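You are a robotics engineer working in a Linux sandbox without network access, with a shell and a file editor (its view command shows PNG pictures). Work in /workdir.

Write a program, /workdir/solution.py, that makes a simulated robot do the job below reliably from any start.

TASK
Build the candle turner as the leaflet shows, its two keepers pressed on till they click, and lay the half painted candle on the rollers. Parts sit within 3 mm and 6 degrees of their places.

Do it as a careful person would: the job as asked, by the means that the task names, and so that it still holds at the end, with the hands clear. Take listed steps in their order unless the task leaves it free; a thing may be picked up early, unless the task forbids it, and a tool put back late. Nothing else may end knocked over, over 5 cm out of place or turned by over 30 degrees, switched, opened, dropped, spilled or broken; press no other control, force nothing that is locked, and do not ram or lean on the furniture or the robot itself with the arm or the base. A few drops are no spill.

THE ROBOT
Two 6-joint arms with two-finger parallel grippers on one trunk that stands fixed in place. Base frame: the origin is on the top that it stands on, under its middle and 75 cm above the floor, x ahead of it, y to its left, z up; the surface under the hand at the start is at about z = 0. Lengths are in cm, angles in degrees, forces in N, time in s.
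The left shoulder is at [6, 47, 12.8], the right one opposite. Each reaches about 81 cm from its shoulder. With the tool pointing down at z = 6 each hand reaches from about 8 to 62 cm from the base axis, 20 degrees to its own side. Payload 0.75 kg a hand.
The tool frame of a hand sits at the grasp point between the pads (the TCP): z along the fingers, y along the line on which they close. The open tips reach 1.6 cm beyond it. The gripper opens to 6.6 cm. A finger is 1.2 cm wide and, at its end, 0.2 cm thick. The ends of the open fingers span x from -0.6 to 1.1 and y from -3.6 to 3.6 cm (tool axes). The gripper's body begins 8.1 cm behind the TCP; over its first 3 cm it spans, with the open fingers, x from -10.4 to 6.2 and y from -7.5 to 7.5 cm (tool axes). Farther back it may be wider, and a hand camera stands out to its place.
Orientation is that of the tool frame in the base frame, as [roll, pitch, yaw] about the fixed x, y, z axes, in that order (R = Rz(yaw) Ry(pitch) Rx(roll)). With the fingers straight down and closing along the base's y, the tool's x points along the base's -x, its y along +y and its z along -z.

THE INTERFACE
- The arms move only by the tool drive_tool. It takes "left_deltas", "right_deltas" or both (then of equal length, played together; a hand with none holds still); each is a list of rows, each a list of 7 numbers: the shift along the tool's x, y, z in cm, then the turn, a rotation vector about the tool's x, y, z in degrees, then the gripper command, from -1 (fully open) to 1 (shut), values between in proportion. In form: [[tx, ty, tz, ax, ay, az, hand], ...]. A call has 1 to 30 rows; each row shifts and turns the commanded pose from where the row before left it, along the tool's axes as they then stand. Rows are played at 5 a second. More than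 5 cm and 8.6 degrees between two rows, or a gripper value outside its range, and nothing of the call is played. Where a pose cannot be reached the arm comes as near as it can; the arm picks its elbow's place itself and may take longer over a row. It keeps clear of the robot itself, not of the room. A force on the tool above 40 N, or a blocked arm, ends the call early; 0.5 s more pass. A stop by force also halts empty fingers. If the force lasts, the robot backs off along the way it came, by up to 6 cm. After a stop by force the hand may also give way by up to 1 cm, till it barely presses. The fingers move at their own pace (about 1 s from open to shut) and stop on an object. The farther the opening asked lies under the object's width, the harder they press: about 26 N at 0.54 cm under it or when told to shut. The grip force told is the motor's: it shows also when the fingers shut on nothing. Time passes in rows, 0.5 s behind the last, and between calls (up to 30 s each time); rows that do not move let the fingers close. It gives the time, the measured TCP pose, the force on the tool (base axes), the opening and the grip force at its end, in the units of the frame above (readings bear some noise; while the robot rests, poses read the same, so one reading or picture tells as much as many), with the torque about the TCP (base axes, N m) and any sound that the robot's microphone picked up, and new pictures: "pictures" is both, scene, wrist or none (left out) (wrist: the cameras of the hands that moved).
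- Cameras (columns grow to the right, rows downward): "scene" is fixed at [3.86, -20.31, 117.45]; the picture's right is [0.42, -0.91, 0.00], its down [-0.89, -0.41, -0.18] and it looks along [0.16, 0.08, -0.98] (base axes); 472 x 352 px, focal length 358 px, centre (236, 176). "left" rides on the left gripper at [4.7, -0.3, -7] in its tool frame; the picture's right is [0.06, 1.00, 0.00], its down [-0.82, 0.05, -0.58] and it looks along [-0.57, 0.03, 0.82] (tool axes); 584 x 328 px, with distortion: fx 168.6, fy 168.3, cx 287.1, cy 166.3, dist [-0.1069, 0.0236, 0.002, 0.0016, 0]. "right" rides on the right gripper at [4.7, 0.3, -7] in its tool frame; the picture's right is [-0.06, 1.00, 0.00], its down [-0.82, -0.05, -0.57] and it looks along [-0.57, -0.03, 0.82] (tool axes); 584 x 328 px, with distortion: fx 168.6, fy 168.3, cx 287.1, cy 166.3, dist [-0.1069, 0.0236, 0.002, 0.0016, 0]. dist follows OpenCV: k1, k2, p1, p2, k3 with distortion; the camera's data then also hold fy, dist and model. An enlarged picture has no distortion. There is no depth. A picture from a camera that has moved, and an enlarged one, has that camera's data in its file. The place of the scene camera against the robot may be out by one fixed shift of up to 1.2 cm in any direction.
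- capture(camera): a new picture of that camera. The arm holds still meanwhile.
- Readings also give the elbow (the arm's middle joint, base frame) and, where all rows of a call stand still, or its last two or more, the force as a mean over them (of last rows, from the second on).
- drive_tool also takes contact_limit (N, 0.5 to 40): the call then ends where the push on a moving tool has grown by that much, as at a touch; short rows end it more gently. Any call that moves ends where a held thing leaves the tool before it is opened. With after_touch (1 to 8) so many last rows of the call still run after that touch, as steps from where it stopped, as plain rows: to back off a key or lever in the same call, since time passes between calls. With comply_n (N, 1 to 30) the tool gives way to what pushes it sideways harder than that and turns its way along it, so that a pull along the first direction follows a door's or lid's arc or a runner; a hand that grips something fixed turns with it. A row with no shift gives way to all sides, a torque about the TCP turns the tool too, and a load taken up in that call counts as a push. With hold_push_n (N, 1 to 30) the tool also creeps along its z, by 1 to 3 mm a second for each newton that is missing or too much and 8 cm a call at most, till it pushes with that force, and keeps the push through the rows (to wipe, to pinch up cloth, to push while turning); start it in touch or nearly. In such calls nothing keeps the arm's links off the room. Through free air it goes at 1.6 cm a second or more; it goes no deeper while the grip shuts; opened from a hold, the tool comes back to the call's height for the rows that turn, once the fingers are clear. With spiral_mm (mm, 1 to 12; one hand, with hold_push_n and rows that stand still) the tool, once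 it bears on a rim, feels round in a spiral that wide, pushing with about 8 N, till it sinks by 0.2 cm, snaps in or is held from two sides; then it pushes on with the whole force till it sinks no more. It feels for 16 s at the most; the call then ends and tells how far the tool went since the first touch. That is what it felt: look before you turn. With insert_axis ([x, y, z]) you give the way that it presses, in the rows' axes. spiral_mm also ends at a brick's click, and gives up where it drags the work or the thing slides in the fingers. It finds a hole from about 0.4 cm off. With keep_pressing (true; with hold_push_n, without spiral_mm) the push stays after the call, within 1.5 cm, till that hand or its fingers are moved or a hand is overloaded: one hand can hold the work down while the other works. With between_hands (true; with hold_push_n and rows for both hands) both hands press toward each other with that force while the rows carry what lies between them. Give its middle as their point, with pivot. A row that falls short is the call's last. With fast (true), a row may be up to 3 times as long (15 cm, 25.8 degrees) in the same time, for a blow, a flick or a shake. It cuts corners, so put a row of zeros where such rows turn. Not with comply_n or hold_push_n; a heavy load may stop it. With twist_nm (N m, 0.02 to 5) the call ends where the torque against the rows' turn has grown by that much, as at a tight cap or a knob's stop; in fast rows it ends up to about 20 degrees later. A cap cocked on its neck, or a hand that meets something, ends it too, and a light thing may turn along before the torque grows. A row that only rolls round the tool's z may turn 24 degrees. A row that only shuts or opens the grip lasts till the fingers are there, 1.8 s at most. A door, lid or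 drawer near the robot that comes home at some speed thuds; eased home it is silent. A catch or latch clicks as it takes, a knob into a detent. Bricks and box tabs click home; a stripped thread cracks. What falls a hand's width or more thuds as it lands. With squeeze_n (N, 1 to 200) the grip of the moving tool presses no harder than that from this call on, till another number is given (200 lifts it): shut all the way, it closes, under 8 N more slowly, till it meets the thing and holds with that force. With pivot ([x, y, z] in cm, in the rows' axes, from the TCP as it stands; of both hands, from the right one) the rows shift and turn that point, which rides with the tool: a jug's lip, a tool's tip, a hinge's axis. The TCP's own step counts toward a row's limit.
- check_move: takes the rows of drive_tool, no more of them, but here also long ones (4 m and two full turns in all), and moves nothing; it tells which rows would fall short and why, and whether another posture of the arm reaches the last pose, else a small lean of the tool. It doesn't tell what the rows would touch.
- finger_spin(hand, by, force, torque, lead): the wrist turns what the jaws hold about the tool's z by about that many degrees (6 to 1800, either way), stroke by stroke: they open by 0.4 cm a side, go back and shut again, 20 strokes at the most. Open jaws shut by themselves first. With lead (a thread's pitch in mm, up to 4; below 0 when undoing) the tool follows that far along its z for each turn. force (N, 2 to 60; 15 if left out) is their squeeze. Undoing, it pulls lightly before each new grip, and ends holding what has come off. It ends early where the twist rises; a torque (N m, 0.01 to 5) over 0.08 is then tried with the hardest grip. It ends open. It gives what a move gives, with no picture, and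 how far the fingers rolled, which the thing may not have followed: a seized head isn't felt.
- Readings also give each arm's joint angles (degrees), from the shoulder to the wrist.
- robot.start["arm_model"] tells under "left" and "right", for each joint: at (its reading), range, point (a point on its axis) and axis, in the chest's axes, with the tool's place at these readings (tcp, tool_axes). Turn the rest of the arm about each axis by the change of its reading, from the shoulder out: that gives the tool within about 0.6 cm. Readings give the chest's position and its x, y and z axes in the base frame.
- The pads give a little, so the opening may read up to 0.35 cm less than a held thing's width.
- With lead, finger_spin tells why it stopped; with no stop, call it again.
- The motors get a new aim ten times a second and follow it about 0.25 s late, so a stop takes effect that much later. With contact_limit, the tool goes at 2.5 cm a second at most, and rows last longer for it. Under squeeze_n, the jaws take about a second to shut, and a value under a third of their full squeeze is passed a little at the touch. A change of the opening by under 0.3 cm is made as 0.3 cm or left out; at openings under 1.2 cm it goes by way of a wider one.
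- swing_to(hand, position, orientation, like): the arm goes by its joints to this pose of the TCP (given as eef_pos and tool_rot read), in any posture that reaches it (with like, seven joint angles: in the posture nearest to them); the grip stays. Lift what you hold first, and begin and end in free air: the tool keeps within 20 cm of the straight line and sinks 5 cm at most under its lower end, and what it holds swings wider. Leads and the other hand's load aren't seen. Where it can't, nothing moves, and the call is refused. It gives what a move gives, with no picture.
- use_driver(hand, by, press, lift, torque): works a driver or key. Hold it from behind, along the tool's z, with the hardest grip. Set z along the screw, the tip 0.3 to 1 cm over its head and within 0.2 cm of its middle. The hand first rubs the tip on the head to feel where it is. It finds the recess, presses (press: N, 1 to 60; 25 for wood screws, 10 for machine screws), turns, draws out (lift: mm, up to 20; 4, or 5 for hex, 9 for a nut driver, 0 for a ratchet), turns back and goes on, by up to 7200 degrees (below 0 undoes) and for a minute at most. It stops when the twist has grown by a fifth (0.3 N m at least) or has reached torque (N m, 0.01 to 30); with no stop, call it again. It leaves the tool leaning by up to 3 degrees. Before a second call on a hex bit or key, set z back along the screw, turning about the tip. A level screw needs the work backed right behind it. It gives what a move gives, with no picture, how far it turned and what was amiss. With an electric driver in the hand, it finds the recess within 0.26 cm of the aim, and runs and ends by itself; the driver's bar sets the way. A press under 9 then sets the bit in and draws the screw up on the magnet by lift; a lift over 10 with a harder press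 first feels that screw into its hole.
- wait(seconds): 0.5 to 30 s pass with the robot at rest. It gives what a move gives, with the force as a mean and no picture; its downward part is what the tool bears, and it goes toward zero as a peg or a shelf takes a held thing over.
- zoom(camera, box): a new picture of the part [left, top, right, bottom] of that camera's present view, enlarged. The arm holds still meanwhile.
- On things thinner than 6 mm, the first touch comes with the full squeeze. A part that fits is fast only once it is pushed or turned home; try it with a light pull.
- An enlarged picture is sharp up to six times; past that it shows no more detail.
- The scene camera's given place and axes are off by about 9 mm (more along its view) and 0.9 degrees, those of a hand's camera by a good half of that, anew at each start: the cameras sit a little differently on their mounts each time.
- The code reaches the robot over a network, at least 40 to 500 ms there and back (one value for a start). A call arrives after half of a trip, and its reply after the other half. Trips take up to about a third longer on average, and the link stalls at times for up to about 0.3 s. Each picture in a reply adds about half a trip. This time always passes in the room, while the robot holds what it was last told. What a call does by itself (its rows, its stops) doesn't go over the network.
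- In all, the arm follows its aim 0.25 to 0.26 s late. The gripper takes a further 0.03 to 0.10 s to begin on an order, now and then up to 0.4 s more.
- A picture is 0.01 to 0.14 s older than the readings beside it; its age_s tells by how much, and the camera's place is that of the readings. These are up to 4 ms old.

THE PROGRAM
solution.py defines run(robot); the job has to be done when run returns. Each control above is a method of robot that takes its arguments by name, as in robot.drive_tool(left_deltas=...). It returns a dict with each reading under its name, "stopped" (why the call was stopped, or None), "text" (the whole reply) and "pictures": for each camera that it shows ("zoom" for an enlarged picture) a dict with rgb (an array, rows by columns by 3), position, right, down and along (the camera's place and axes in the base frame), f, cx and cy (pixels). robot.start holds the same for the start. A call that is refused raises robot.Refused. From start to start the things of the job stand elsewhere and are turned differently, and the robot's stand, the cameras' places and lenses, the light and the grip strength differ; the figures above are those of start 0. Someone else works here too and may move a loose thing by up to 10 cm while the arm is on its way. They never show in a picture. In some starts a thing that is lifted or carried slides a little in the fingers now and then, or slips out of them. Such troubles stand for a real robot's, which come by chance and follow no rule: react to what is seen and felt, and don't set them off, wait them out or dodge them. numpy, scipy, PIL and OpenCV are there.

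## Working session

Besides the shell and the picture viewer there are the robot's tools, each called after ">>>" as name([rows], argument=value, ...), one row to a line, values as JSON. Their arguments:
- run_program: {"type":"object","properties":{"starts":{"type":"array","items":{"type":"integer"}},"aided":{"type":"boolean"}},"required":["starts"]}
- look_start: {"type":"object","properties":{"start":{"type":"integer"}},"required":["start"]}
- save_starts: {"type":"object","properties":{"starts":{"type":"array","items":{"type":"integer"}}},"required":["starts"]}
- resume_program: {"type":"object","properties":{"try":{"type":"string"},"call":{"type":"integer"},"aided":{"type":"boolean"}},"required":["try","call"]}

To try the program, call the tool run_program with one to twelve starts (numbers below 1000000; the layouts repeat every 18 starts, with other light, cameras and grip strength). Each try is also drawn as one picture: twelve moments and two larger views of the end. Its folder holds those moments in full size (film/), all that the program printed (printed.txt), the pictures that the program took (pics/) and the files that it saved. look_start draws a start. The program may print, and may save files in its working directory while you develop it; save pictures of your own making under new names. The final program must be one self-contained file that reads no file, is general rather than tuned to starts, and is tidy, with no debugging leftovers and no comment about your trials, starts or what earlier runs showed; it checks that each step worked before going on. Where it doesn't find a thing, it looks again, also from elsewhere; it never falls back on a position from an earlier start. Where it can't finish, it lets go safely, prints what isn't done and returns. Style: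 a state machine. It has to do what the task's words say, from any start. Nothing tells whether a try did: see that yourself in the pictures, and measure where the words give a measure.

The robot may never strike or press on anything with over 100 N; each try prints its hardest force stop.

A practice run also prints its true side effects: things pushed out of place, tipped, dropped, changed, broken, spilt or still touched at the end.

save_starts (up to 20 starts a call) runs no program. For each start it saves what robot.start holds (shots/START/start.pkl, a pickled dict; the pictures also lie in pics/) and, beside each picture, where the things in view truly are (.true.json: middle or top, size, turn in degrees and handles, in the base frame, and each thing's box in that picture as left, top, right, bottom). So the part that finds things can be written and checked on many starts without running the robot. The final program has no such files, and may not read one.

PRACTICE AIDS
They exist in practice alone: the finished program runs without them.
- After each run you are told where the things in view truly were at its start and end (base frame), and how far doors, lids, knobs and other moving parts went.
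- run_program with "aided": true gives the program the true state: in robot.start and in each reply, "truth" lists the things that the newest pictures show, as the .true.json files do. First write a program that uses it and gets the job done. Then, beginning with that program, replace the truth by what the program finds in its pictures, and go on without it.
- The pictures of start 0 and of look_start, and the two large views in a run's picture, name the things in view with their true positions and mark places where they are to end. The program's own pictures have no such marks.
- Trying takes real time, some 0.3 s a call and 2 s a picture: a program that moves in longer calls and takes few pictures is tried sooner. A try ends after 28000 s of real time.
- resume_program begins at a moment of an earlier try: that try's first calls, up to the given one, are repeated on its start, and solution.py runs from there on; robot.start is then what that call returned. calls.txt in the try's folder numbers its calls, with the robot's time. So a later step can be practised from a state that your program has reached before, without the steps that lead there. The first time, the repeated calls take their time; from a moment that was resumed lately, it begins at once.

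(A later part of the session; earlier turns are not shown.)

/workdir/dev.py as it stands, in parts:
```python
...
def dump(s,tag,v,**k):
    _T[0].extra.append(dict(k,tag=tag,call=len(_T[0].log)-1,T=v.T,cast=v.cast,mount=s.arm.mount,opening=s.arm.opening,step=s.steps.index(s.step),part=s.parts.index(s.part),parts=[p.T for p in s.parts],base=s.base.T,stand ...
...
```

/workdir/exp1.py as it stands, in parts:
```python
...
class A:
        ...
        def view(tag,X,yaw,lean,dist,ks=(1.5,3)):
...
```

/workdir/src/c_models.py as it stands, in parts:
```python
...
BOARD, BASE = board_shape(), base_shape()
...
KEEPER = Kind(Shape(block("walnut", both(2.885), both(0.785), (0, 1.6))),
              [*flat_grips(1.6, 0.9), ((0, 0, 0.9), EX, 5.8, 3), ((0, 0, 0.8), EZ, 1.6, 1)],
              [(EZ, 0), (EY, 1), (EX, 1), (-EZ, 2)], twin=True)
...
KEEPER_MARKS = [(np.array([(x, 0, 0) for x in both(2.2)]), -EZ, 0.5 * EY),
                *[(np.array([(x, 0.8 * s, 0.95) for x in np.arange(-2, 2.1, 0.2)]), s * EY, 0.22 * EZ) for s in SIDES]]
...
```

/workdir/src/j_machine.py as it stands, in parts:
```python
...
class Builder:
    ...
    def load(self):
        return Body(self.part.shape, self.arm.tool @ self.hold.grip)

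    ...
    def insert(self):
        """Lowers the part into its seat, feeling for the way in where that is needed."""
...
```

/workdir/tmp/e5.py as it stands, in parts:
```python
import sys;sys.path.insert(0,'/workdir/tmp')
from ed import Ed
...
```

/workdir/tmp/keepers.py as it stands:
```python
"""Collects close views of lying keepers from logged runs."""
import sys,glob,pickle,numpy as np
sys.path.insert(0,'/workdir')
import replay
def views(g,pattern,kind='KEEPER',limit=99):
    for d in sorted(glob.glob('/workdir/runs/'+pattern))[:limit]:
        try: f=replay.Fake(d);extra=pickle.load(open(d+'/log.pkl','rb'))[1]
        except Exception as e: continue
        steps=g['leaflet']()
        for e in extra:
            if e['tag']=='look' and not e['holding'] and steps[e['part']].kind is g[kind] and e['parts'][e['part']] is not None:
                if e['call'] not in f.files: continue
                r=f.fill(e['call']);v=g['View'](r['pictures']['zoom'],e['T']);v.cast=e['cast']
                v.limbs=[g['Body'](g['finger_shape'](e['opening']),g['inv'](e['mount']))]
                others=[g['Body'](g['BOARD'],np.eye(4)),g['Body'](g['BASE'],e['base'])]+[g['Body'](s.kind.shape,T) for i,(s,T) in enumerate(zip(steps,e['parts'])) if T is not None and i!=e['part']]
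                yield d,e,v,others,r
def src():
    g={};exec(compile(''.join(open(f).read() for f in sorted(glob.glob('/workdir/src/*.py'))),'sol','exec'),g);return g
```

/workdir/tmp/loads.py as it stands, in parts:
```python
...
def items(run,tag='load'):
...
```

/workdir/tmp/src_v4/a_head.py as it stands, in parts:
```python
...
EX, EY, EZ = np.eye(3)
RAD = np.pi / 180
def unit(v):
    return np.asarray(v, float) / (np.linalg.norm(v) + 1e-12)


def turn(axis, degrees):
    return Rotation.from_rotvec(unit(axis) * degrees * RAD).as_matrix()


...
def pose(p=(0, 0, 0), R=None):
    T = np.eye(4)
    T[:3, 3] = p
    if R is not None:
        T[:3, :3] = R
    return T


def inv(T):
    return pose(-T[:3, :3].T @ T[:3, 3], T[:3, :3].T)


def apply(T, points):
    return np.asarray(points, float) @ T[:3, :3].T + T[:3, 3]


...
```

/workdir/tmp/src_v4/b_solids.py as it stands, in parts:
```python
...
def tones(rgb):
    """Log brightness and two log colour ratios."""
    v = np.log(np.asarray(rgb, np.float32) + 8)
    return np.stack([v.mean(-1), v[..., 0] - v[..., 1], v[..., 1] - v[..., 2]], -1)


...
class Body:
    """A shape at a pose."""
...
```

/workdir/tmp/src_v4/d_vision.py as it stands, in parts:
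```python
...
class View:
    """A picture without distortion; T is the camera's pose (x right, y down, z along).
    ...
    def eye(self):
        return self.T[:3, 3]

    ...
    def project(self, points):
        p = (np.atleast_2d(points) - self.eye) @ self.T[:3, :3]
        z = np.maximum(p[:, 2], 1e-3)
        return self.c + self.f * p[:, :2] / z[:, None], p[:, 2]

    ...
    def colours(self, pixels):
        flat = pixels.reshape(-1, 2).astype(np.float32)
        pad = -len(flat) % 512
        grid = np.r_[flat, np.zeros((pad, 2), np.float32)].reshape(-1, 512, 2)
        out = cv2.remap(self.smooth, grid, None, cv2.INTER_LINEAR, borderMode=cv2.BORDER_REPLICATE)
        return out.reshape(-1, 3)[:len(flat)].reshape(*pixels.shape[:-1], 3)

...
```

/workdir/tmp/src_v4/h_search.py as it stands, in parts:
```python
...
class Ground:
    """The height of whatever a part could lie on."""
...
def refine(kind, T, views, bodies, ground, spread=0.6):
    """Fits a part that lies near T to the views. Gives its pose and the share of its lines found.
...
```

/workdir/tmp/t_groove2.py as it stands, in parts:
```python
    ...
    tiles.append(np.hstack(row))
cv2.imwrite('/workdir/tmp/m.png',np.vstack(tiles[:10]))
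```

```bash
cd /workdir && for s in 122 123 124 125 126 127 128 129; do echo "--- $s"; grep -E "DROP|refine|search axle|plan|put_back" runs/027_start$s/trace.txt | sed -n '/DROP/,$p' | cut -c1-170 | sed 's/  */ /g; s/\[ /[/g; s/ \]/]/g' | head -14; done
```

```text
--- 122
119 195 DROP right keeper 0.3 [1.16 -26.62 10.83] r[0. -0. 60.]
124 203 search axle keeper 2.00 [1.11 -26.58 0.9] r[-0. 0. 61.] ERR [0.01 0.02 -0.] z[-0. 0.] tilt 0
124 203 plan right [1.11 -26.58 0.9] r[-0. 0. 61.] tilt 0 w1.6 open 3.4 seat
126 207 refine 0.91 [0.05 0. -0.] [-0. 0. -0.6] [1.15 -26.58 0.9] r[-0. 0. 60.] ERR [0.06 0.02 -0.] z[-0. -0.] tilt 0
128 210 refine 0.90 [0.03 0.05 -0.24] [1.1 0.1 0.3] [1.19 -26.51 0.66] r[1. -0. 60.] ERR [0.09 0.07 -0.24] z[-0.3 -0.2] tilt 0
148 240 plan left [7.29 28.77 0.9] r[-0. -0. 64.] tilt 0 w1.6 open 3.4 [-13. 14. 0.9] r[0. 0. 120.]
158 264 refine 0.87 [0.03 -0.06 -0.] [0. 0.1 -0.7] [7.32 28.71 0.9] r[0. -0. 63.] ERR [0.02 0.01 -0.] z[-0. 0.] tilt 0
160 266 refine 0.86 [-0.03 -0.03 -0.] [0.1 -0. 0.4] [7.29 28.68 0.89] r[0. -0. 64.] ERR [-0.01 -0.03 -0.01] z[-0. 0.] tilt 0
165 278 DROP left keeper 1.0 [-13.1 14.05 3.37] r[-0. -0. 120.]
170 286 search axle keeper 2.13 [-13.19 14.25 0.87] r[-1. 1. 120.] ERR [-0.1 0.06 -0.03] z[-0.1 0.] tilt 0
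226 286 plan left [-13.19 14.25 0.87] r[-1. 1. 120.] tilt 0 w1.6 open 3.4 [-13. 14. 0.9] r[0. 0. 150.]
228 310 refine 0.90 [0.02 -0.05 0.02] [1. 0.6 0.1] [-13.18 14.21 0.9] r[0. -0. 120.] ERR [-0.08 0.01 -0.] z[-0. -0.] tilt 0
230 313 refine 0.92 [0.02 -0.02 -0.] [0. 0. 0.3] [-13.16 14.19 0.89] r[0. -0. 120.] ERR [-0.06 -0.01 -0.01] z[-0. -0.] tilt 0
242 332 plan right [-13. 13.92 0.9] r[-0. 0. 150.] tilt 0 w1.6 open 3.4 seat
--- 123
140 220 DROP right keeper 0.7 [5.02 -15.12 10.82] r[-0. 0. 12.]
145 229 search axle keeper 1.36 [4.44 -13.77 0.9] r[-0. 0. -1.] ERR [-0.06 0.03 -0.] z[-0. 0.] tilt 90
145 229 plan right [4.44 -13.77 0.9] r[-0. 0. -1.] tilt 0 w1.6 open 2.8 seat
148 234 refine 0.88 [0.01 -0.01 -0.] [0. 0. -0.2] [4.44 -13.78 0.9] r[0. 0. -1.] ERR [-0.06 0.02 -0.] z[-0. -0.] tilt 90
148 234 plan right [4.43 -14.58 1.7] r[-90. 1. -1.] tilt 0 w1.6 open 2.8 [8. -28.8 1.7] r[-90. 0. -0.]
151 238 refine 0.81 [-0.02 0. 0.] [-0. 0. -0.1] [4.41 -14.58 1.7] r[-90. 1. -1.] ERR [-0.08 0.02 -0.] z[-0. 0.] tilt 90
153 240 refine 0.91 [0.13 -0.04 -0.23] [-1.1 0.1 0.3] [4.54 -14.61 1.48] r[-91. 1. -1.] ERR [0.05 -0.01 -0.23] z[-0.3 -0.2] tilt 90
164 257 plan right [7.98 -28.84 1.7] r[-90. -0. 0.] tilt 45 w5.8 open 6.6 [8. -31. 0.9] r[0. 0. 30.]
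166 262 refine 0.90 [-0.03 -0.08 -0.1] [-1.9 -0.6 0.3] [7.95 -28.92 1.62] r[-92. -1. 0.] ERR [-0.06 -0.12 -0.1] z[-0.2 -0.] tilt 90
166 262 plan right [7.95 -28.15 0.8] r[-2. -1. 1.] tilt 2 w1.6 open 3.4 seat
168 268 refine 0.94 [-0.01 0.11 0.1] [1.9 0.6 -0.8] [7.93 -28.02 0.9] r[-0. 0. -0.] ERR [-0.07 -0.02 -0.] z[-0. 0.] tilt 90
168 268 plan right [7.93 -28.82 1.7] r[-90. 0. -0.] tilt 45 w5.8 open 6.6 [8. -31. 0.9] r[0. 0. 30.]
170 273 refine 0.91 [0.01 -0.1 -0.11] [-2. -0.5 0.7] [7.95 -28.91 1.62] r[-92. -1. 0.] ERR [-0.06 -0.11 -0.11] z[-0.2 -0.1] tilt 90
170 273 plan right [7.95 -28.14 0.79] r[-2. -1. 1.] tilt 2 w1.6 open 3.4 seat
--- 124
139 213 DROP right keeper 0.85 [1.65 -14.84 10.73] r[-0. 0. 14.]
144 220 search axle keeper 2.26 [1.7 -14.85 0.9] r[-0. 0. 13.] ERR [-0. -0.05 -0.] z[-0. 0.] tilt 0
144 220 plan right [1.7 -14.85 0.9] r[-0. 0. 13.] tilt 0 w1.6 open 2.8 seat
147 225 refine 0.89 [0. -0.01 -0.] [0. 0.1 0.8] [1.7 -14.86 0.9] r[0. 0. 13.] ERR [0. -0.06 -0.] z[-0. 0.] tilt 0
149 227 refine 0.30 [-0.09 0.4 0.] [-0. -0.1 1.5] [1.62 -14.46 0.9] r[-0. 0. 15.] ERR [-2.88 -0.86 -0.] z[-0. 0.] tilt 0
152 230 search axle keeper 1.92 [4.48 -13.65 0.9] r[-0. 0. 16.] ERR [-0.02 -0.05 -0.] z[-0. 0.] tilt 0
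152 230 plan right [4.48 -13.65 0.9] r[-0. 0. 16.] tilt 8 w1.6 open 2.3 seat
155 236 refine 0.89 [0.02 -0.02 -0.] [-0. 0. -0.7] [4.5 -13.67 0.9] r[-0. 0. 15.] ERR [0. -0.07 -0.] z[-0. 0.] tilt 0
157 238 refine 0.81 [-0.01 0.01 -0.] [-0. 0.1 -0.] [4.49 -13.66 0.89] r[-0. 0. 15.] ERR [-0.01 -0.06 -0.01] z[-0. 0.] tilt 0
188 274 plan left [2.18 29.36 0.9] r[0. 0. 60.] tilt 0 w1.6 open 3.4 [-13. 14. 0.9] r[0. 0. 120.]
191 285 refine 0.93 [0.06 -0.05 -0.] [0.1 -0. 0.] [2.23 29.31 0.9] r[0. -0. 60.] ERR [0.03 0.01 -0.] z[-0. 0.] tilt 0
193 287 refine 0.87 [0.01 0.01 -0.] [0.1 -0.1 0.1] [2.24 29.32 0.89] r[0. -0. 60.] ERR [0.04 0.02 -0.01] z[-0. 0.] tilt 0
198 297 DROP left keeper 1.0 [-13.03 14.11 3.47] r[0. 0. 120.]
203 304 search axle keeper 2.04 [-12.85 14.06 0.9] r[0. -0. 120.] ERR [-0.05 -0.04 -0.] z[-0. -0.] tilt 0
--- 125
119 188 DROP right keeper 1.0 [1.35 -11.64 10.39] r[0. 0. 0.]
124 195 search axle keeper 1.72 [0.23 -15.32 3.58] r[67. -52. 78.] ERR [0.25 0.71 2.06] z[-0.2 4.3] tilt 90
124 195 plan right [0.23 -15.32 3.58] r[67. -52. 78.] tilt 38 w1.6 open 3.4 [8. -28. 0.9] r[0. 0. -30.]
126 204 refine 0.31 [-0.03 -0.66 0.12] [-22.4 -6.4 -3.9] [0.28 -16.11 3.41] r[44. -40. 84.] ERR [0.22 0.05 2.18] z[0.1 4.2] tilt 90
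128 205 search axle keeper 1.13 [0.2 -17.62 1.7] r[-90. -6. 7.] ERR [-0.01 -0.03 -0.] z[-0. 0.] tilt 90
128 205 plan right [0.2 -17.62 1.7] r[-90. -6. 7.] tilt 0 w1.6 open 3.4 [8. -28.8 1.7] r[-90. 0. -0.]
130 216 refine 0.74 [-0.05 0.01 0.] [0.1 -0.1 -0.7] [0.14 -17.61 1.7] r[-90. -6. 6.] ERR [-0.07 -0.02 -0.] z[-0. 0.] tilt 90
132 218 refine 0.79 [0.06 -0.03 -0.08] [-2.3 0.2 -0.1] [0.19 -17.65 1.65] r[-92. -6. 6.] ERR [-0.01 -0.05 -0.08] z[-0.1 -0.] tilt 90
143 237 plan right [7.92 -28.88 1.7] r[-90. 0. -0.] tilt 45 w5.8 open 6.6 [8. -31. 0.9] r[0. 0. 30.]
145 242 refine 0.83 [0. 0.04 -0.01] [-0.3 -0.1 0.4] [7.93 -28.85 1.69] r[-90. -0. 0.] ERR [0.02 -0.05 -0.01] z[-0. -0.] tilt 90
147 245 refine 0.82 [0. -0.06 -0.01] [0.2 0. 1.1] [7.94 -28.91 1.68] r[-90. -1. 1.] ERR [0.02 -0.11 -0.03] z[-0. -0.] tilt 90
158 266 plan right [8.05 -30.97 0.9] r[-0. -0. 30.] tilt 0 w1.6 open 3.4 seat
160 272 refine 0.80 [-0.01 0.07 -0.] [-0. 0.1 -0.4] [8.04 -30.9 0.9] r[-0. 0. 29.] ERR [-0.06 0. -0.] z[-0. 0.] tilt 0
162 274 refine 0.83 [0. 0.02 -0.] [-0.1 0.2 0.1] [8.04 -30.88 0.89] r[-0. 0. 30.] ERR [-0.05 0.02 -0.01] z[-0. 0.] tilt 0
--- 126
164 248 DROP right keeper 0.3 [9.53 -24.73 10.75] r[-0. 0. 52.]
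169 255 search axle keeper 2.16 [9.46 -24.68 0.76] r[-1. 1. 54.] ERR [-0.03 0.04 -0.14] z[-0.2 -0.1] tilt 0
169 255 plan right [9.46 -24.68 0.76] r[-1. 1. 54.] tilt 0 w1.6 open 3.4 seat
171 260 refine 0.94 [0.02 -0.02 0.] [0.8 -0. -0.7] [9.48 -24.69 0.76] r[-0. 1. 53.] ERR [-0.01 0.02 -0.14] z[-0.2 -0.1] tilt 0
173 262 refine 0.80 [0. -0.01 0.13] [0.3 -0.3 0.3] [9.49 -24.69 0.89] r[-0. 0. 53.] ERR [-0.01 0.01 -0.01] z[-0. 0.] tilt 0
190 287 plan right [-0.52 24.73 0.9] r[-0. -0. 82.] tilt 15 w1.6 open 3.4 seat
192 292 refine 0.96 [0.07 -0.07 -0.] [-0.2 0.2 -0.2] [-0.44 24.66 0.89] r[-0. 0. 82.] ERR [0.16 -0.03 -0.01] z[-0. 0.] tilt 0
194 294 refine 0.95 [-0.02 0.02 -0.01] [-0.1 0. 0.1] [-0.46 24.68 0.89] r[-0. 0. 82.] ERR [0.14 -0.02 -0.01] z[-0. 0.] tilt 0
198 301 DROP left keeper 0.3 [-0.1 20.61 10.79] r[0. 0. 58.]
203 308 search axle keeper 2.12 [-0.56 18.77 0.62] r[0. 0. 73.] ERR [0.14 0.06 -0.28] z[-0.3 -0.3] tilt 0
203 308 plan right [-0.56 18.77 0.62] r[0. 0. 73.] tilt 15 w1.6 open 2.3 seat
205 313 refine 0.35 [0.49 -0.03 0.27] [-0.1 -0.1 0.3] [-0.07 18.73 0.9] r[-0. 0. 74.] ERR [-1.17 -3.57 -0.] z[-0. -0.] tilt 0
207 314 search axle keeper 1.79 [4.01 27.47 0.67] r[-2. -2. 74.] ERR [0.17 0.17 -0.23] z[-0.3 -0.2] tilt 0
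207 314 plan left [4.01 27.47 0.67] r[-2. -2. 74.] tilt 2 w1.6 open 3.4 [-7. 23. 0.9] r[0. 0. 180.]
--- 127
136 209 DROP right keeper 0.85 [2.86 -14.12 10.64] r[0. 0. 2.]
141 216 search axle keeper 2.22 [2.71 -14.12 0.9] r[-0. 0. -179.] ERR [0.01 -0.02 -0.] z[-0. 0.] tilt 0
141 216 plan right [2.71 -14.12 0.9] r[-0. 0. -179.] tilt 15 w1.6 open 2.8 seat
144 221 refine 0.92 [0.02 -0.04 -0.] [-0. 0. 0.7] [2.73 -14.16 0.9] r[-0. 0. -178.] ERR [0.03 -0.06 -0.] z[-0. -0.] tilt 0
146 223 refine 0.77 [0.01 0.01 -0.] [-0. 0. -0.1] [2.74 -14.14 0.9] r[-0. -0. -178.] ERR [0.04 -0.04 -0.] z[-0. -0.] tilt 0
166 247 plan left [7.48 28.05 0.9] r[-0. -0. 61.] tilt 0 w1.6 open 3.4 [-13. 14. 0.9] r[0. 0. 120.]
169 257 refine 0.90 [0.07 -0.06 -0.] [0.2 0. -0.1] [7.55 27.99 0.9] r[0. -0. 61.] ERR [0.05 -0.01 -0.] z[-0. 0.] tilt 0
171 259 refine 0.77 [-0.02 0. -0.] [0.1 -0.1 -0.] [7.53 28. 0.9] r[0. -0. 61.] ERR [0.03 -0.01 -0.] z[-0. 0.] tilt 0
176 269 DROP left keeper 0.85 [-10.04 16.21 4.] r[0. 0. 111.]
181 276 search axle keeper 1.98 [-10.09 14.63 0.86] r[0. -1. 102.] ERR [0.01 0.02 -0.04] z[-0.1 -0.] tilt 0
181 276 plan right [-10.09 14.63 0.86] r[0. -1. 102.] tilt 8 w1.6 open 3.4 seat
184 290 refine 0.92 [0.02 0.02 0.04] [-0.5 0.3 1.] [-10.08 14.64 0.9] r[-0. 0. 103.] ERR [0.02 0.04 -0.] z[-0. 0.] tilt 0
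186 292 refine 0.82 [-0. 0.01 -0.] [-0.1 0. -0.1] [-10.08 14.65 0.9] r[-0. 0. 103.] ERR [0.02 0.05 -0.] z[-0. 0.] tilt 0
--- 128
140 220 DROP right keeper 1.0 [1.43 -11.59 10.26] r[0. -0. 1.]
145 228 search axle keeper 1.49 [1.43 -16.57 2.51] r[133. 116. -1.] ERR [0.05 0.08 0.01] z[-0.2 0.2] tilt 180
145 228 plan right [1.43 -16.57 2.51] r[133. 116. -1.] tilt 38 w1.6 open 2.3 [8.4 -28.69 3.8] r[-91. 52. 91.]
147 237 refine 0.90 [-0.03 -0.04 -0.01] [3.1 1.8 1.1] [1.42 -16.66 2.5] r[134. 120. 0.] ERR [0.02 0.04 -0.] z[-0. -0.] tilt 180
149 239 refine 0.78 [-0. 0. -0.] [0.1 0. 0.2] [1.41 -16.66 2.5] r[-134. -120. -0.] ERR [0.01 0.04 -0.] z[-0. 0.] tilt 180
161 262 plan right [8.42 -28.67 3.8] r[-91. 52. 91.] tilt 45 w1.6 open 3.4 [11. -34. 0.9] r[0. 0. 120.]
163 267 refine 0.97 [0.06 -0.11 -0.01] [-0.5 -0.2 -0.5] [8.47 -28.78 3.8] r[-91. 53. 90.] ERR [-0.02 0.02 -0.01] z[-0. 0.] tilt 90
163 267 plan right [7.38 -28.47 3.79] r[-24. 88. 23.] tilt 38 w1.6 open 3.4 [11. -34. 0.9] r[0. 0. -60.]
165 274 refine 0.87 [0.04 0.02 0.01] [0.5 0.2 1.7] [7.44 -28.48 3.8] r[-24. 88. 24.] ERR [0.02 0.04 -0.] z[-0. 0.] tilt 90
165 274 plan right [8.81 -27.65 3.8] r[110. 31. -110.] tilt 45 w1.6 open 3.4 [11. -34. 0.9] r[0. 0. 60.]
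168 283 refine 0.71 [-0.03 -0.01 -0.] [0. -0. -0.5] [8.78 -27.67 3.8] r[110. 30. -110.] ERR [-0.01 0.02 -0.] z[-0. -0.] tilt 90
168 283 plan right [7.69 -27.39 3.8] r[46. 81. -46.] tilt 45 w1.6 open 3.4 [11. -34. 0.9] r[0. 0. 60.]
170 289 refine 0.86 [0.03 0.01 0.] [-0. 0. 0.6] [7.7 -27.38 3.8] r[46. 81. -46.] ERR [0.02 0.04 0.] z[-0. 0.] tilt 90
170 289 plan right [8.8 -27.65 3.8] r[110. 31. -110.] tilt 45 w1.6 open 3.4 [11. -34. 0.9] r[0. 0. 60.]
--- 129
146 252 DROP right keeper 0.5 [5.89 -20.46 11.02] r[-0. -1. 159.]
151 260 search axle keeper 1.87 [4.86 -21.26 0.9] r[-0. -0. -177.] ERR [-0.04 0.04 -0.] z[-0. 0.] tilt 90
151 260 plan right [4.86 -21.26 0.9] r[-0. -0. -177.] tilt 0 w1.6 open 3.4 seat
153 265 refine 0.86 [0.01 -0.08 -0.] [0. 0. 2.5] [4.87 -21.34 0.9] r[-0. 0. -174.] ERR [-0.03 -0.04 -0.] z[-0. -0.] tilt 90
155 267 refine 0.88 [0.02 -0. -0.] [0. 0.1 0.1] [4.88 -21.34 0.89] r[-0. 0. -174.] ERR [-0.01 -0.04 -0.01] z[-0. 0.] tilt 90
210 372 == put_back right keeper tries 4
218 386 plan right [7.9 -28.06 0.9] r[-0. -0. 180.] tilt 0 w1.6 open 3.4 seat
220 388 refine 0.88 [-0.07 0.07 -0.] [0. 0. -0.5] [7.83 -27.99 0.9] r[0. -0. 179.] ERR [0.03 0.01 -0.] z[-0. -0.] tilt 90
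222 390 refine 0.84 [-0. -0.02 -0.] [0. 0.1 0.2] [7.83 -28. 0.89] r[0. -0. 180.] ERR [0.03 -0. -0.01] z[-0. 0.] tilt 90
280 530 == put_back right keeper tries 8
288 545 plan right [8.06 -27.99 0.9] r[-0. -0. -180.] tilt 0 w1.6 open 3.4 seat
290 546 refine 0.84 [-0.12 0.03 -0.] [-0. 0. -0.2] [7.94 -27.96 0.9] r[0. 0. 180.] ERR [-0.06 0.04 -0.] z[-0. 0.] tilt 90
292 548 refine 0.85 [0.01 -0.02 -0.] [0. 0.1 0.] [7.94 -27.97 0.89] r[0. -0. 180.] ERR [-0.05 0.03 -0.01] z[-0. 0.] tilt 90
355 692 == put_back right keeper tries 12
```

```bash
cd /workdir && cat > tmp/t_crop.py <<'EOF'
import sys;sys.path.insert(0,'/workdir/tmp')
from keepers import *
import cv2
g=src();globals().update({k:v for k,v in g.items() if not k.startswith('__') and k!='src'})
ims=[]
for a in sys.argv[1:]:
    run,calls=a.split(':');calls=[int(c) for c in calls.split(',')]
    for d,e,v,others,r in views(g,run):
        if e['call'] in calls:
            T=e['parts'][e['part']];uv=v.project(apply(T,KEEPER.shape.corners))[0]
            c=uv.mean(0);h=max(np.ptp(uv,axis=0))*0.65
            im=cv2.getRectSubPix(v.rgb,(int(2*h),int(2*h)),tuple(map(float,c)))
            im=cv2.resize(im[:,:,::-1],(380,380),interpolation=cv2.INTER_CUBIC)
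            im=np.clip(im*1.6,0,255).astype(np.uint8)
            cv2.putText(im,'%s %d f%.0f d%.0f'%(run[-3:],e['call'],v.f,np.linalg.norm(v.eye-T[:3,3])),(5,15),0,0.5,(0,255,255));ims.append(im)
ims+=[0*ims[0]]*(-len(ims)%4)
cv2.imwrite('/workdir/tmp/m.png',np.vstack([np.hstack(ims[k:k+4]) for k in range(0,len(ims),4)]))
EOF
python3 tmp/t_crop.py 027_start129:153,155,220,222 027_start123:148,151,166,168 027_start125:130,132,160,162
```

```text
(no output)
```

View /workdir/tmp/m.png

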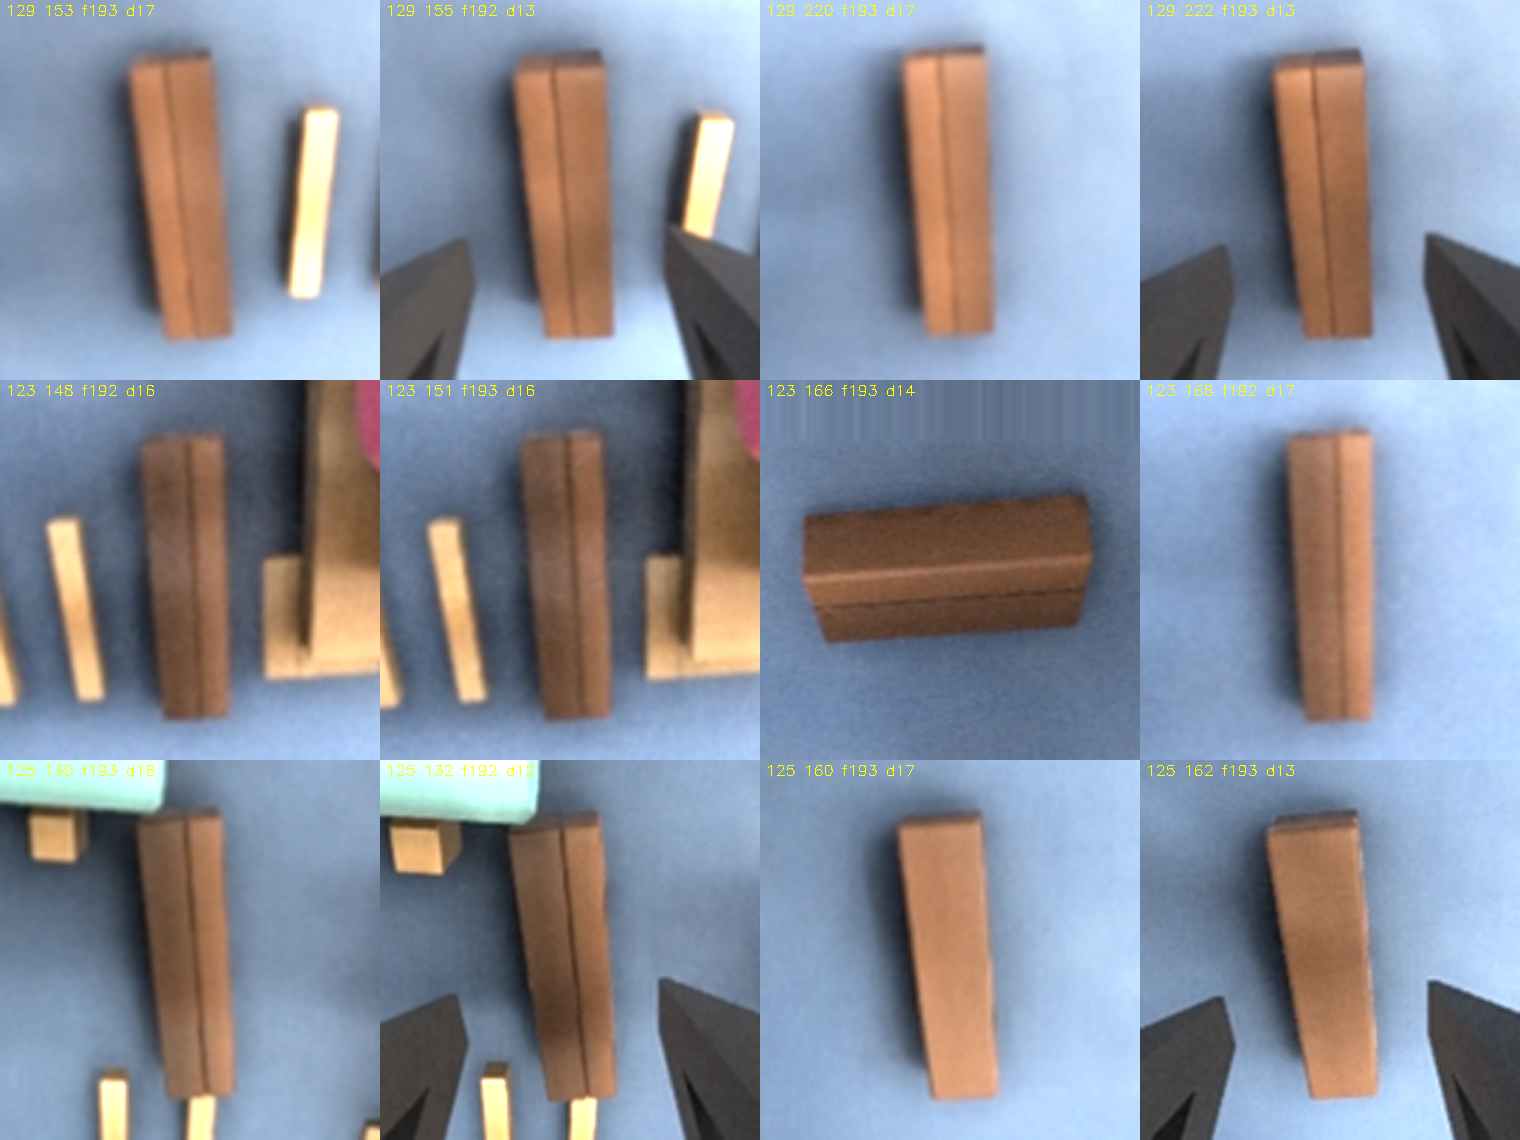

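```bash
cd /workdir && cat > tmp/t_roll2.py <<'EOF'
import sys;sys.path.insert(0,'/workdir/tmp')
from keepers import *
g=src();globals().update({k:v for k,v in g.items() if not k.startswith('__') and k!='src'})
np.set_printoptions(suppress=True,linewidth=200,precision=2)
ground=Ground([Body(BOARD,np.eye(4)),Body(BASE,np.eye(4))])
out=[]
for pat in sys.argv[2:]:
  for d,e,v,others,r in views(g,pat):
    T=e['parts'][e['part']]
    c=apply(T,KEEPER.shape.centre)
    if c[2]>4.5 or 'truth' not in r: continue
    T,found=refine(KEEPER,T,[v],others,ground,0.4)
    if found<0.55: continue
    tr=r['truth'];tr=tr if isinstance(tr,list) else tr['things']
    f=pickle.load(open(d+'/log.pkl','rb'))[0][0][2]['truth'];f=f if isinstance(f,list) else f['things']
    B=np.array([t for t in tr+f if t['name']=='turner kit board'][0]['centre'])*[1,1,0]-[.5,0,0]
    ks=[t for t in tr if t['name']=='axle keeper']
    if not ks: continue
    t=min(ks,key=lambda t:np.linalg.norm(t['centre']-B-c))
    if np.linalg.norm(t['centre']-B-apply(T,KEEPER.shape.centre))>0.7: continue
    out.append((d[-12:],e['call'],T,dict(rgb=v.rgb,f=v.f,cx=v.c[0]+.5,cy=v.c[1]+.5),v.T,t))
pickle.dump(out,open(sys.argv[1],'wb'));print(len(out));print(out[-1][-1])
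EOF
OMP_NUM_THREADS=1 python3 tmp/t_roll2.py tmp/roll_a.pkl '027_*' '024_*' & OMP_NUM_THREADS=1 python3 tmp/t_roll2.py tmp/roll_b.pkl '025_*' '023_*'; wait
```

```text
147
{'name': 'axle keeper', 'centre': [23.0, 6.5, 1.7], 'size': [1.6, 5.8, 1.6], 'yaw': -90.0, 'tilt': 0, 'foot_top_z': [0.9, 2.5]}
154
{'name': 'axle keeper', 'centre': [23.0, 6.5, 1.7], 'size': [1.6, 5.8, 1.6], 'yaw': -89.0, 'tilt': 0, 'foot_top_z': [0.9, 2.5]}
```

```bash
cd /workdir && cat > tmp/t_roll3.py <<'EOF'
import sys;sys.path.insert(0,'/workdir/tmp')
from keepers import *
g=src();globals().update({k:v for k,v in g.items() if not k.startswith('__') and k!='src'})
np.set_printoptions(suppress=True,linewidth=200,precision=2)
D=pickle.load(open('tmp/roll_a.pkl','rb'))+pickle.load(open('tmp/roll_b.pkl','rb'))
centre=pose(KEEPER.shape.centre)
def contrasts(S,view):
    r=[]
    for points, normal, step in KEEPER_MARKS:
        facing = unit(view.eye - apply(S, points.mean(0))) @ S[:3, :3] @ normal
        k=np.arange(-1.5,1.6,0.25)[:,None,None]
        level=tones(view.colours(view.project(apply(S,(points+k*step).reshape(-1,3)))[0]))[:,0].reshape(len(k),-1)
        dip=np.median(np.minimum(level[:-8],level[8:])-level[4:-4],axis=1)
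        r.append((facing,dip.max(),np.median((level[:-8]+level[8:])/2-level[4:-4],axis=1).max()))
    return np.array(r)
rows={0:[],90:[],180:[]}
for run,call,T,p,VT,t in D:
    v=View(p,VT)
    Ss=[T @ centre @ pose(R=turn(EX, a)) @ inv(centre) for a in range(0, 360, 90)]
    C=[contrasts(S,v) for S in Ss]
    TH=float(sys.argv[1]);col=int(sys.argv[2])
    sc=[((c[:,0]>0.35)*c[:,0]*(np.minimum(c[:,col],0.3)-TH)).sum() for c in C]
    i=int(np.argmax(sc));tilt=np.arccos(np.clip(Ss[i][2,2],-1,1))/RAD
    o=sorted(sc)[::-1]
    ok=abs(tilt-t['tilt'])<30
    tt=int(round(t['tilt']/90)*90)
    rows[tt].append((o[0]-o[1])*(1 if ok else -1))
    if not ok or (tt and len(sys.argv)>3): print(run,call,'true',t['tilt'],t['foot_top_z'],'got %.0f'%tilt,np.array(sc),'hole',[round(float(c[0,col]),2) for c in C if c[0,0]>.35],'seam',[round(float(x),2) for c in C for f,x in c[1:,[0,col]] if f>.35])
for k,v in rows.items(): print(k,len(v),np.percentile(v,[0,5,25,50]).round(3))
EOF
python3 tmp/t_roll3.py 0.04 1 v | cut -c1-220 | tail -75
```

```text
027_start122 115 true 0 [0.9, 2.5] got 180 [ 0.   -0.05  0.   -0.04] hole [0.04] seam [-0.01, -0.0]
027_start122 152 true 0 [0.9, 2.5] got 90 [-0.05  0.03 -0.   -0.03] hole [0.2, 0.02] seam [-0.08, -0.0, 0.07, -0.0]
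027_start123 148 true 90 [0.9, 2.5] got 90 [ 0.   -0.08 -0.09  0.02] hole [-0.05] seam [-0.04, 0.06]
027_start123 151 true 90 [0.9, 2.5] got 90 [ 0.03  0.   -0.08  0.  ] hole [0.04] seam [0.07, -0.04]
027_start123 153 true 90 [0.9, 2.5] got 91 [ 0.09  0.   -0.07  0.06] hole [0.11] seam [0.14, -0.04]
027_start123 166 true 90 [0.9, 2.5] got 177 [-0.01 -0.03 -0.09  0.02] hole [-0.01, 0.11] seam [0.03, -0.01, -0.04, -0.02]
027_start123 168 true 90 [0.9, 2.5] got 90 [ 0.   -0.09 -0.09  0.01] hole [-0.05] seam [-0.05, 0.05]
027_start123 170 true 90 [0.9, 2.5] got 180 [ 0.   -0.04 -0.04  0.03] hole [0.06, 0.13] seam [0.04, -0.02, -0.03, -0.02]
027_start123 172 true 90 [0.9, 2.5] got 90 [ 0.  -0.1 -0.1  0. ] hole [-0.07] seam [-0.06, 0.04]
027_start123 174 true 90 [0.9, 2.5] got 180 [-0.   -0.04 -0.05  0.03] hole [0.06, 0.13] seam [0.03, -0.02, -0.05, -0.02]
027_start123 176 true 90 [0.9, 2.5] got 90 [ 0.   -0.09 -0.05  0.01] hole [-0.02] seam [-0.05, 0.05]
027_start123 178 true 90 [0.9, 2.5] got 180 [ 0.   -0.03 -0.03  0.01] hole [0.07, 0.11] seam [0.04, -0.01, -0.03, -0.02]
027_start123 180 true 90 [0.9, 2.5] got 90 [ 0.   -0.09 -0.05  0.01] hole [-0.01] seam [-0.05, 0.05]
027_start123 182 true 90 [0.9, 2.5] got 177 [-0.01 -0.03 -0.06  0.05] hole [0.04, 0.14] seam [0.03, -0.02, -0.04, -0.01]
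027_start123 184 true 90 [0.9, 2.5] got 90 [ 0.   -0.09 -0.03  0.02] hole [0.0] seam [-0.05, 0.06]
027_start123 186 true 90 [0.9, 2.5] got 177 [-0.01 -0.03 -0.12  0.05] hole [-0.04, 0.15] seam [0.03, -0.01, -0.05, -0.02]
027_start123 188 true 90 [0.9, 2.5] got 90 [ 0.   -0.1  -0.04  0.01] hole [-0.0] seam [-0.06, 0.05]
027_start123 190 true 90 [0.9, 2.5] got 180 [-0.02 -0.04 -0.05  0.03] hole [0.05, 0.14] seam [0.01, -0.02, -0.04, -0.03]
027_start125 130 true 90 [0.9, 2.5] got 90 [ 0.06  0.   -0.09  0.02] hole [0.06] seam [0.1, -0.05]
027_start125 132 true 90 [0.9, 2.5] got 90 [ 0.11  0.   -0.08  0.06] hole [0.11] seam [0.16, -0.05]
027_start125 145 true 90 [0.9, 2.5] got 180 [ 0.01 -0.04 -0.07  0.03] hole [0.03, 0.14] seam [0.05, -0.03, -0.05, -0.02]
027_start125 147 true 90 [0.9, 2.5] got 90 [-0.01 -0.04 -0.09 -0.05] hole [-0.06, 0.07] seam [0.02, -0.0, 0.01, -0.04]
027_start125 184 true 0 [0.9, 2.5] got 90 [-0.03  0.02 -0.03 -0.03] hole [0.17, 0.01] seam [-0.04, 0.0, 0.04, -0.0]
027_start125 188 true 0 [0.9, 2.5] got 90 [-0.05  0.02  0.   -0.03] hole [0.13, 0.03] seam [-0.05, 0.01, 0.05, -0.0]
027_start126 211 true 0 [0.9, 2.5] got 90 [-0.05  0.04  0.   -0.03] hole [0.2, 0.02] seam [-0.08, -0.0, 0.08, 0.0]
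027_start126 213 true 0 [0.9, 2.5] got 90 [-0.02 -0.02 -0.05 -0.03] hole [0.09, 0.01] seam [-0.01, -0.0, -0.01, -0.0]
027_start126 215 true 0 [0.9, 2.5] got 90 [-0.06  0.09 -0.05 -0.02] hole [0.24, -0.04] seam [-0.06, 0.0, 0.04, 0.0]
027_start128 147 true 180 [0.9, 2.5] got 180 [ 0.19 -0.03  0.   -0.03] hole [2.19] seam [-0.0, 0.0]
027_start128 149 true 180 [0.9, 2.5] got 180 [ 0.11 -0.02  0.   -0.02] hole [1.63] seam [0.0, -0.0]
027_start128 163 true 90 [0.9, 6.7] got 91 [ 0.   -0.03 -0.03 -0.03] hole [0.0] seam [0.0, -0.01]
027_start128 165 true 90 [0.9, 6.7] got 90 [0. 0. 0. 0.] hole [] seam []
027_start128 168 true 90 [0.9, 6.7] got 90 [0. 0. 0. 0.] hole [] seam []
027_start128 170 true 90 [0.9, 6.7] got 90 [0. 0. 0. 0.] hole [] seam []
027_start128 172 true 90 [0.9, 6.7] got 90 [0. 0. 0. 0.] hole [] seam []
027_start128 174 true 90 [0.9, 6.7] got 90 [0. 0. 0. 0.] hole [] seam []
027_start128 188 true 90 [0.9, 2.5] got 90 [ 0.    0.06  0.   -0.03] hole [0.05] seam [0.11, 0.01]
027_start128 190 true 90 [0.9, 2.5] got 90 [ 0.    0.08  0.01 -0.03] hole [0.05] seam [0.13, 0.0]
027_start128 253 true 90 [0.9, 2.5] got 90 [ 0.    0.03  0.02 -0.04] hole [0.06] seam [0.08, -0.0]
027_start128 255 true 90 [0.9, 2.5] got 90 [ 0.    0.07  0.04 -0.05] hole [0.08] seam [0.12, -0.02]
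027_start129 153 true 90 [0.9, 2.5] got 180 [ 0.   -0.04  0.02  0.01] hole [0.06] seam [0.0, 0.05]
027_start129 155 true 90 [0.9, 2.5] got 90 [ 0.   -0.06  0.    0.05] hole [0.04] seam [-0.02, 0.1]
027_start129 220 true 90 [0.9, 2.5] got 180 [ 0.   -0.04  0.02  0.02] hole [0.06] seam [0.0, 0.06]
027_start129 222 true 90 [0.9, 2.5] got 180 [ 0.   -0.05  0.06  0.04] hole [0.1] seam [-0.01, 0.08]
027_start129 290 true 90 [0.9, 2.5] got 90 [ 0.   -0.04  0.01  0.02] hole [0.06] seam [0.0, 0.06]
027_start129 292 true 90 [0.9, 2.5] got 90 [ 0.   -0.05  0.03  0.05] hole [0.08] seam [-0.01, 0.09]
/024_start82 196 true 180 [0.9, 2.5] got 180 [-0.04  0.15 -0.04 -0.02] hole [1.59, 0.03] seam [-0.02, -0.06, -0.0, 0.01]
/024_start82 198 true 180 [0.9, 2.5] got 180 [-0.04  0.04  0.01 -0.01] hole [1.36, 0.09] seam [-0.03, -0.08, -0.02, 0.03]
/024_start82 212 true 90 [0.9, 2.5] got 90 [ 0.    0.09  0.02 -0.08] hole [0.06] seam [0.13, -0.04]
/024_start82 214 true 90 [0.9, 2.5] got 90 [ 0.    0.1   0.06 -0.08] hole [0.11] seam [0.15, -0.04]
/024_start82 276 true 90 [0.9, 2.5] got 180 [ 0.    0.07  0.08 -0.06] hole [0.13] seam [0.11, -0.03]
/024_start82 278 true 90 [0.9, 2.5] got 180 [ 0.    0.06  0.06 -0.07] hole [0.11] seam [0.11, -0.04]
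/024_start82 348 true 90 [0.9, 2.5] got 90 [ 0.    0.08  0.03 -0.07] hole [0.07] seam [0.13, -0.03]
/024_start82 350 true 90 [0.9, 2.5] got 180 [ 0.    0.05  0.08 -0.07] hole [0.13] seam [0.1, -0.04]
/024_start85 242 true 0 [0.9, 2.5] got 90 [-0.05  0.03 -0.   -0.03] hole [0.13, 0.02] seam [-0.05, 0.01, 0.06, -0.0]
/024_start85 246 true 0 [0.9, 2.5] got 90 [-0.05  0.08 -0.01 -0.02] hole [0.18, 0.02] seam [-0.04, 0.0, 0.04, 0.0]
/024_start89 153 true 0 [0.9, 2.5] got 90 [-0.04 -0.   -0.02 -0.03] hole [0.09, 0.01] seam [-0.04, 0.0, 0.04, -0.01]
/024_start89 157 true 0 [0.9, 2.5] got 90 [-0.05  0.04 -0.02 -0.03] hole [0.17, 0.02] seam [-0.05, 0.0, 0.03, 0.0]
025_start103 141 true 0 [0.9, 2.5] got 90 [-0.05  0.01 -0.02 -0.03] hole [0.1, 0.01] seam [-0.04, 0.01, 0.05, -0.0]
025_start103 145 true 0 [0.9, 2.5] got 90 [-0.06  0.03  0.01 -0.02] hole [0.11, 0.03] seam [-0.04, 0.0, 0.06, 0.0]
025_start104 117 true 0 [0.9, 2.5] got 180 [ 0.   -0.05  0.02 -0.04] hole [0.06] seam [-0.02, -0.0]
025_start104 144 true 0 [0.9, 2.5] got 90 [-0.03  0.01 -0.04 -0.03] hole [0.15, -0.01] seam [-0.04, -0.0, 0.03, 0.0]
025_start107 162 true 0 [0.9, 2.5] got 90 [-0.04  0.02 -0.02 -0.04] hole [0.15, 0.01] seam [-0.05, 0.01, 0.04, -0.01]
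025_start107 166 true 0 [0.9, 2.5] got 90 [-0.05  0.06 -0.02 -0.03] hole [0.19, 0.02] seam [-0.05, 0.01, 0.02, -0.01]
/023_start78 141 true 0 [0.9, 2.5] got 90 [-0.05  0.04 -0.02 -0.04] hole [0.19, 0.01] seam [-0.07, 0.01, 0.04, -0.01]
/023_start78 145 true 0 [0.9, 2.5] got 90 [-0.06  0.04 -0.04 -0.03] hole [0.16, 0.0] seam [-0.07, 0.0, 0.02, -0.01]
/023_start83 195 true 0 [0.9, 2.5] got 180 [ 0.   -0.04  0.   -0.04] hole [0.04] seam [-0.01, -0.0]
/023_start85 137 true 0 [0.9, 2.5] got 90 [-0.05  0.04 -0.01 -0.03] hole [0.14, 0.01] seam [-0.05, 0.01, 0.05, -0.0]
/023_start85 141 true 0 [0.9, 2.5] got 90 [-0.06  0.03 -0.01 -0.02] hole [0.11, 0.02] seam [-0.04, 0.0, 0.05, 0.0]
/023_start88 133 true 0 [0.9, 2.5] got 180 [ 0.   -0.05  0.01 -0.03] hole [0.06] seam [-0.01, 0.01]
/023_start89 139 true 0 [0.9, 2.5] got 90 [-0.04  0.01 -0.01 -0.03] hole [0.12, 0.02] seam [-0.05, 0.01, 0.05, -0.01]
/023_start89 143 true 0 [0.9, 2.5] got 90 [-0.05  0.03 -0.01 -0.03] hole [0.15, 0.02] seam [-0.05, 0.0, 0.04, -0.0]
0 255 [-0.11 -0.04  0.03  0.03]
90 42 [-0.06 -0.05 -0.01  0.  ]
180 4 [0.04 0.05 0.1  0.14]
```

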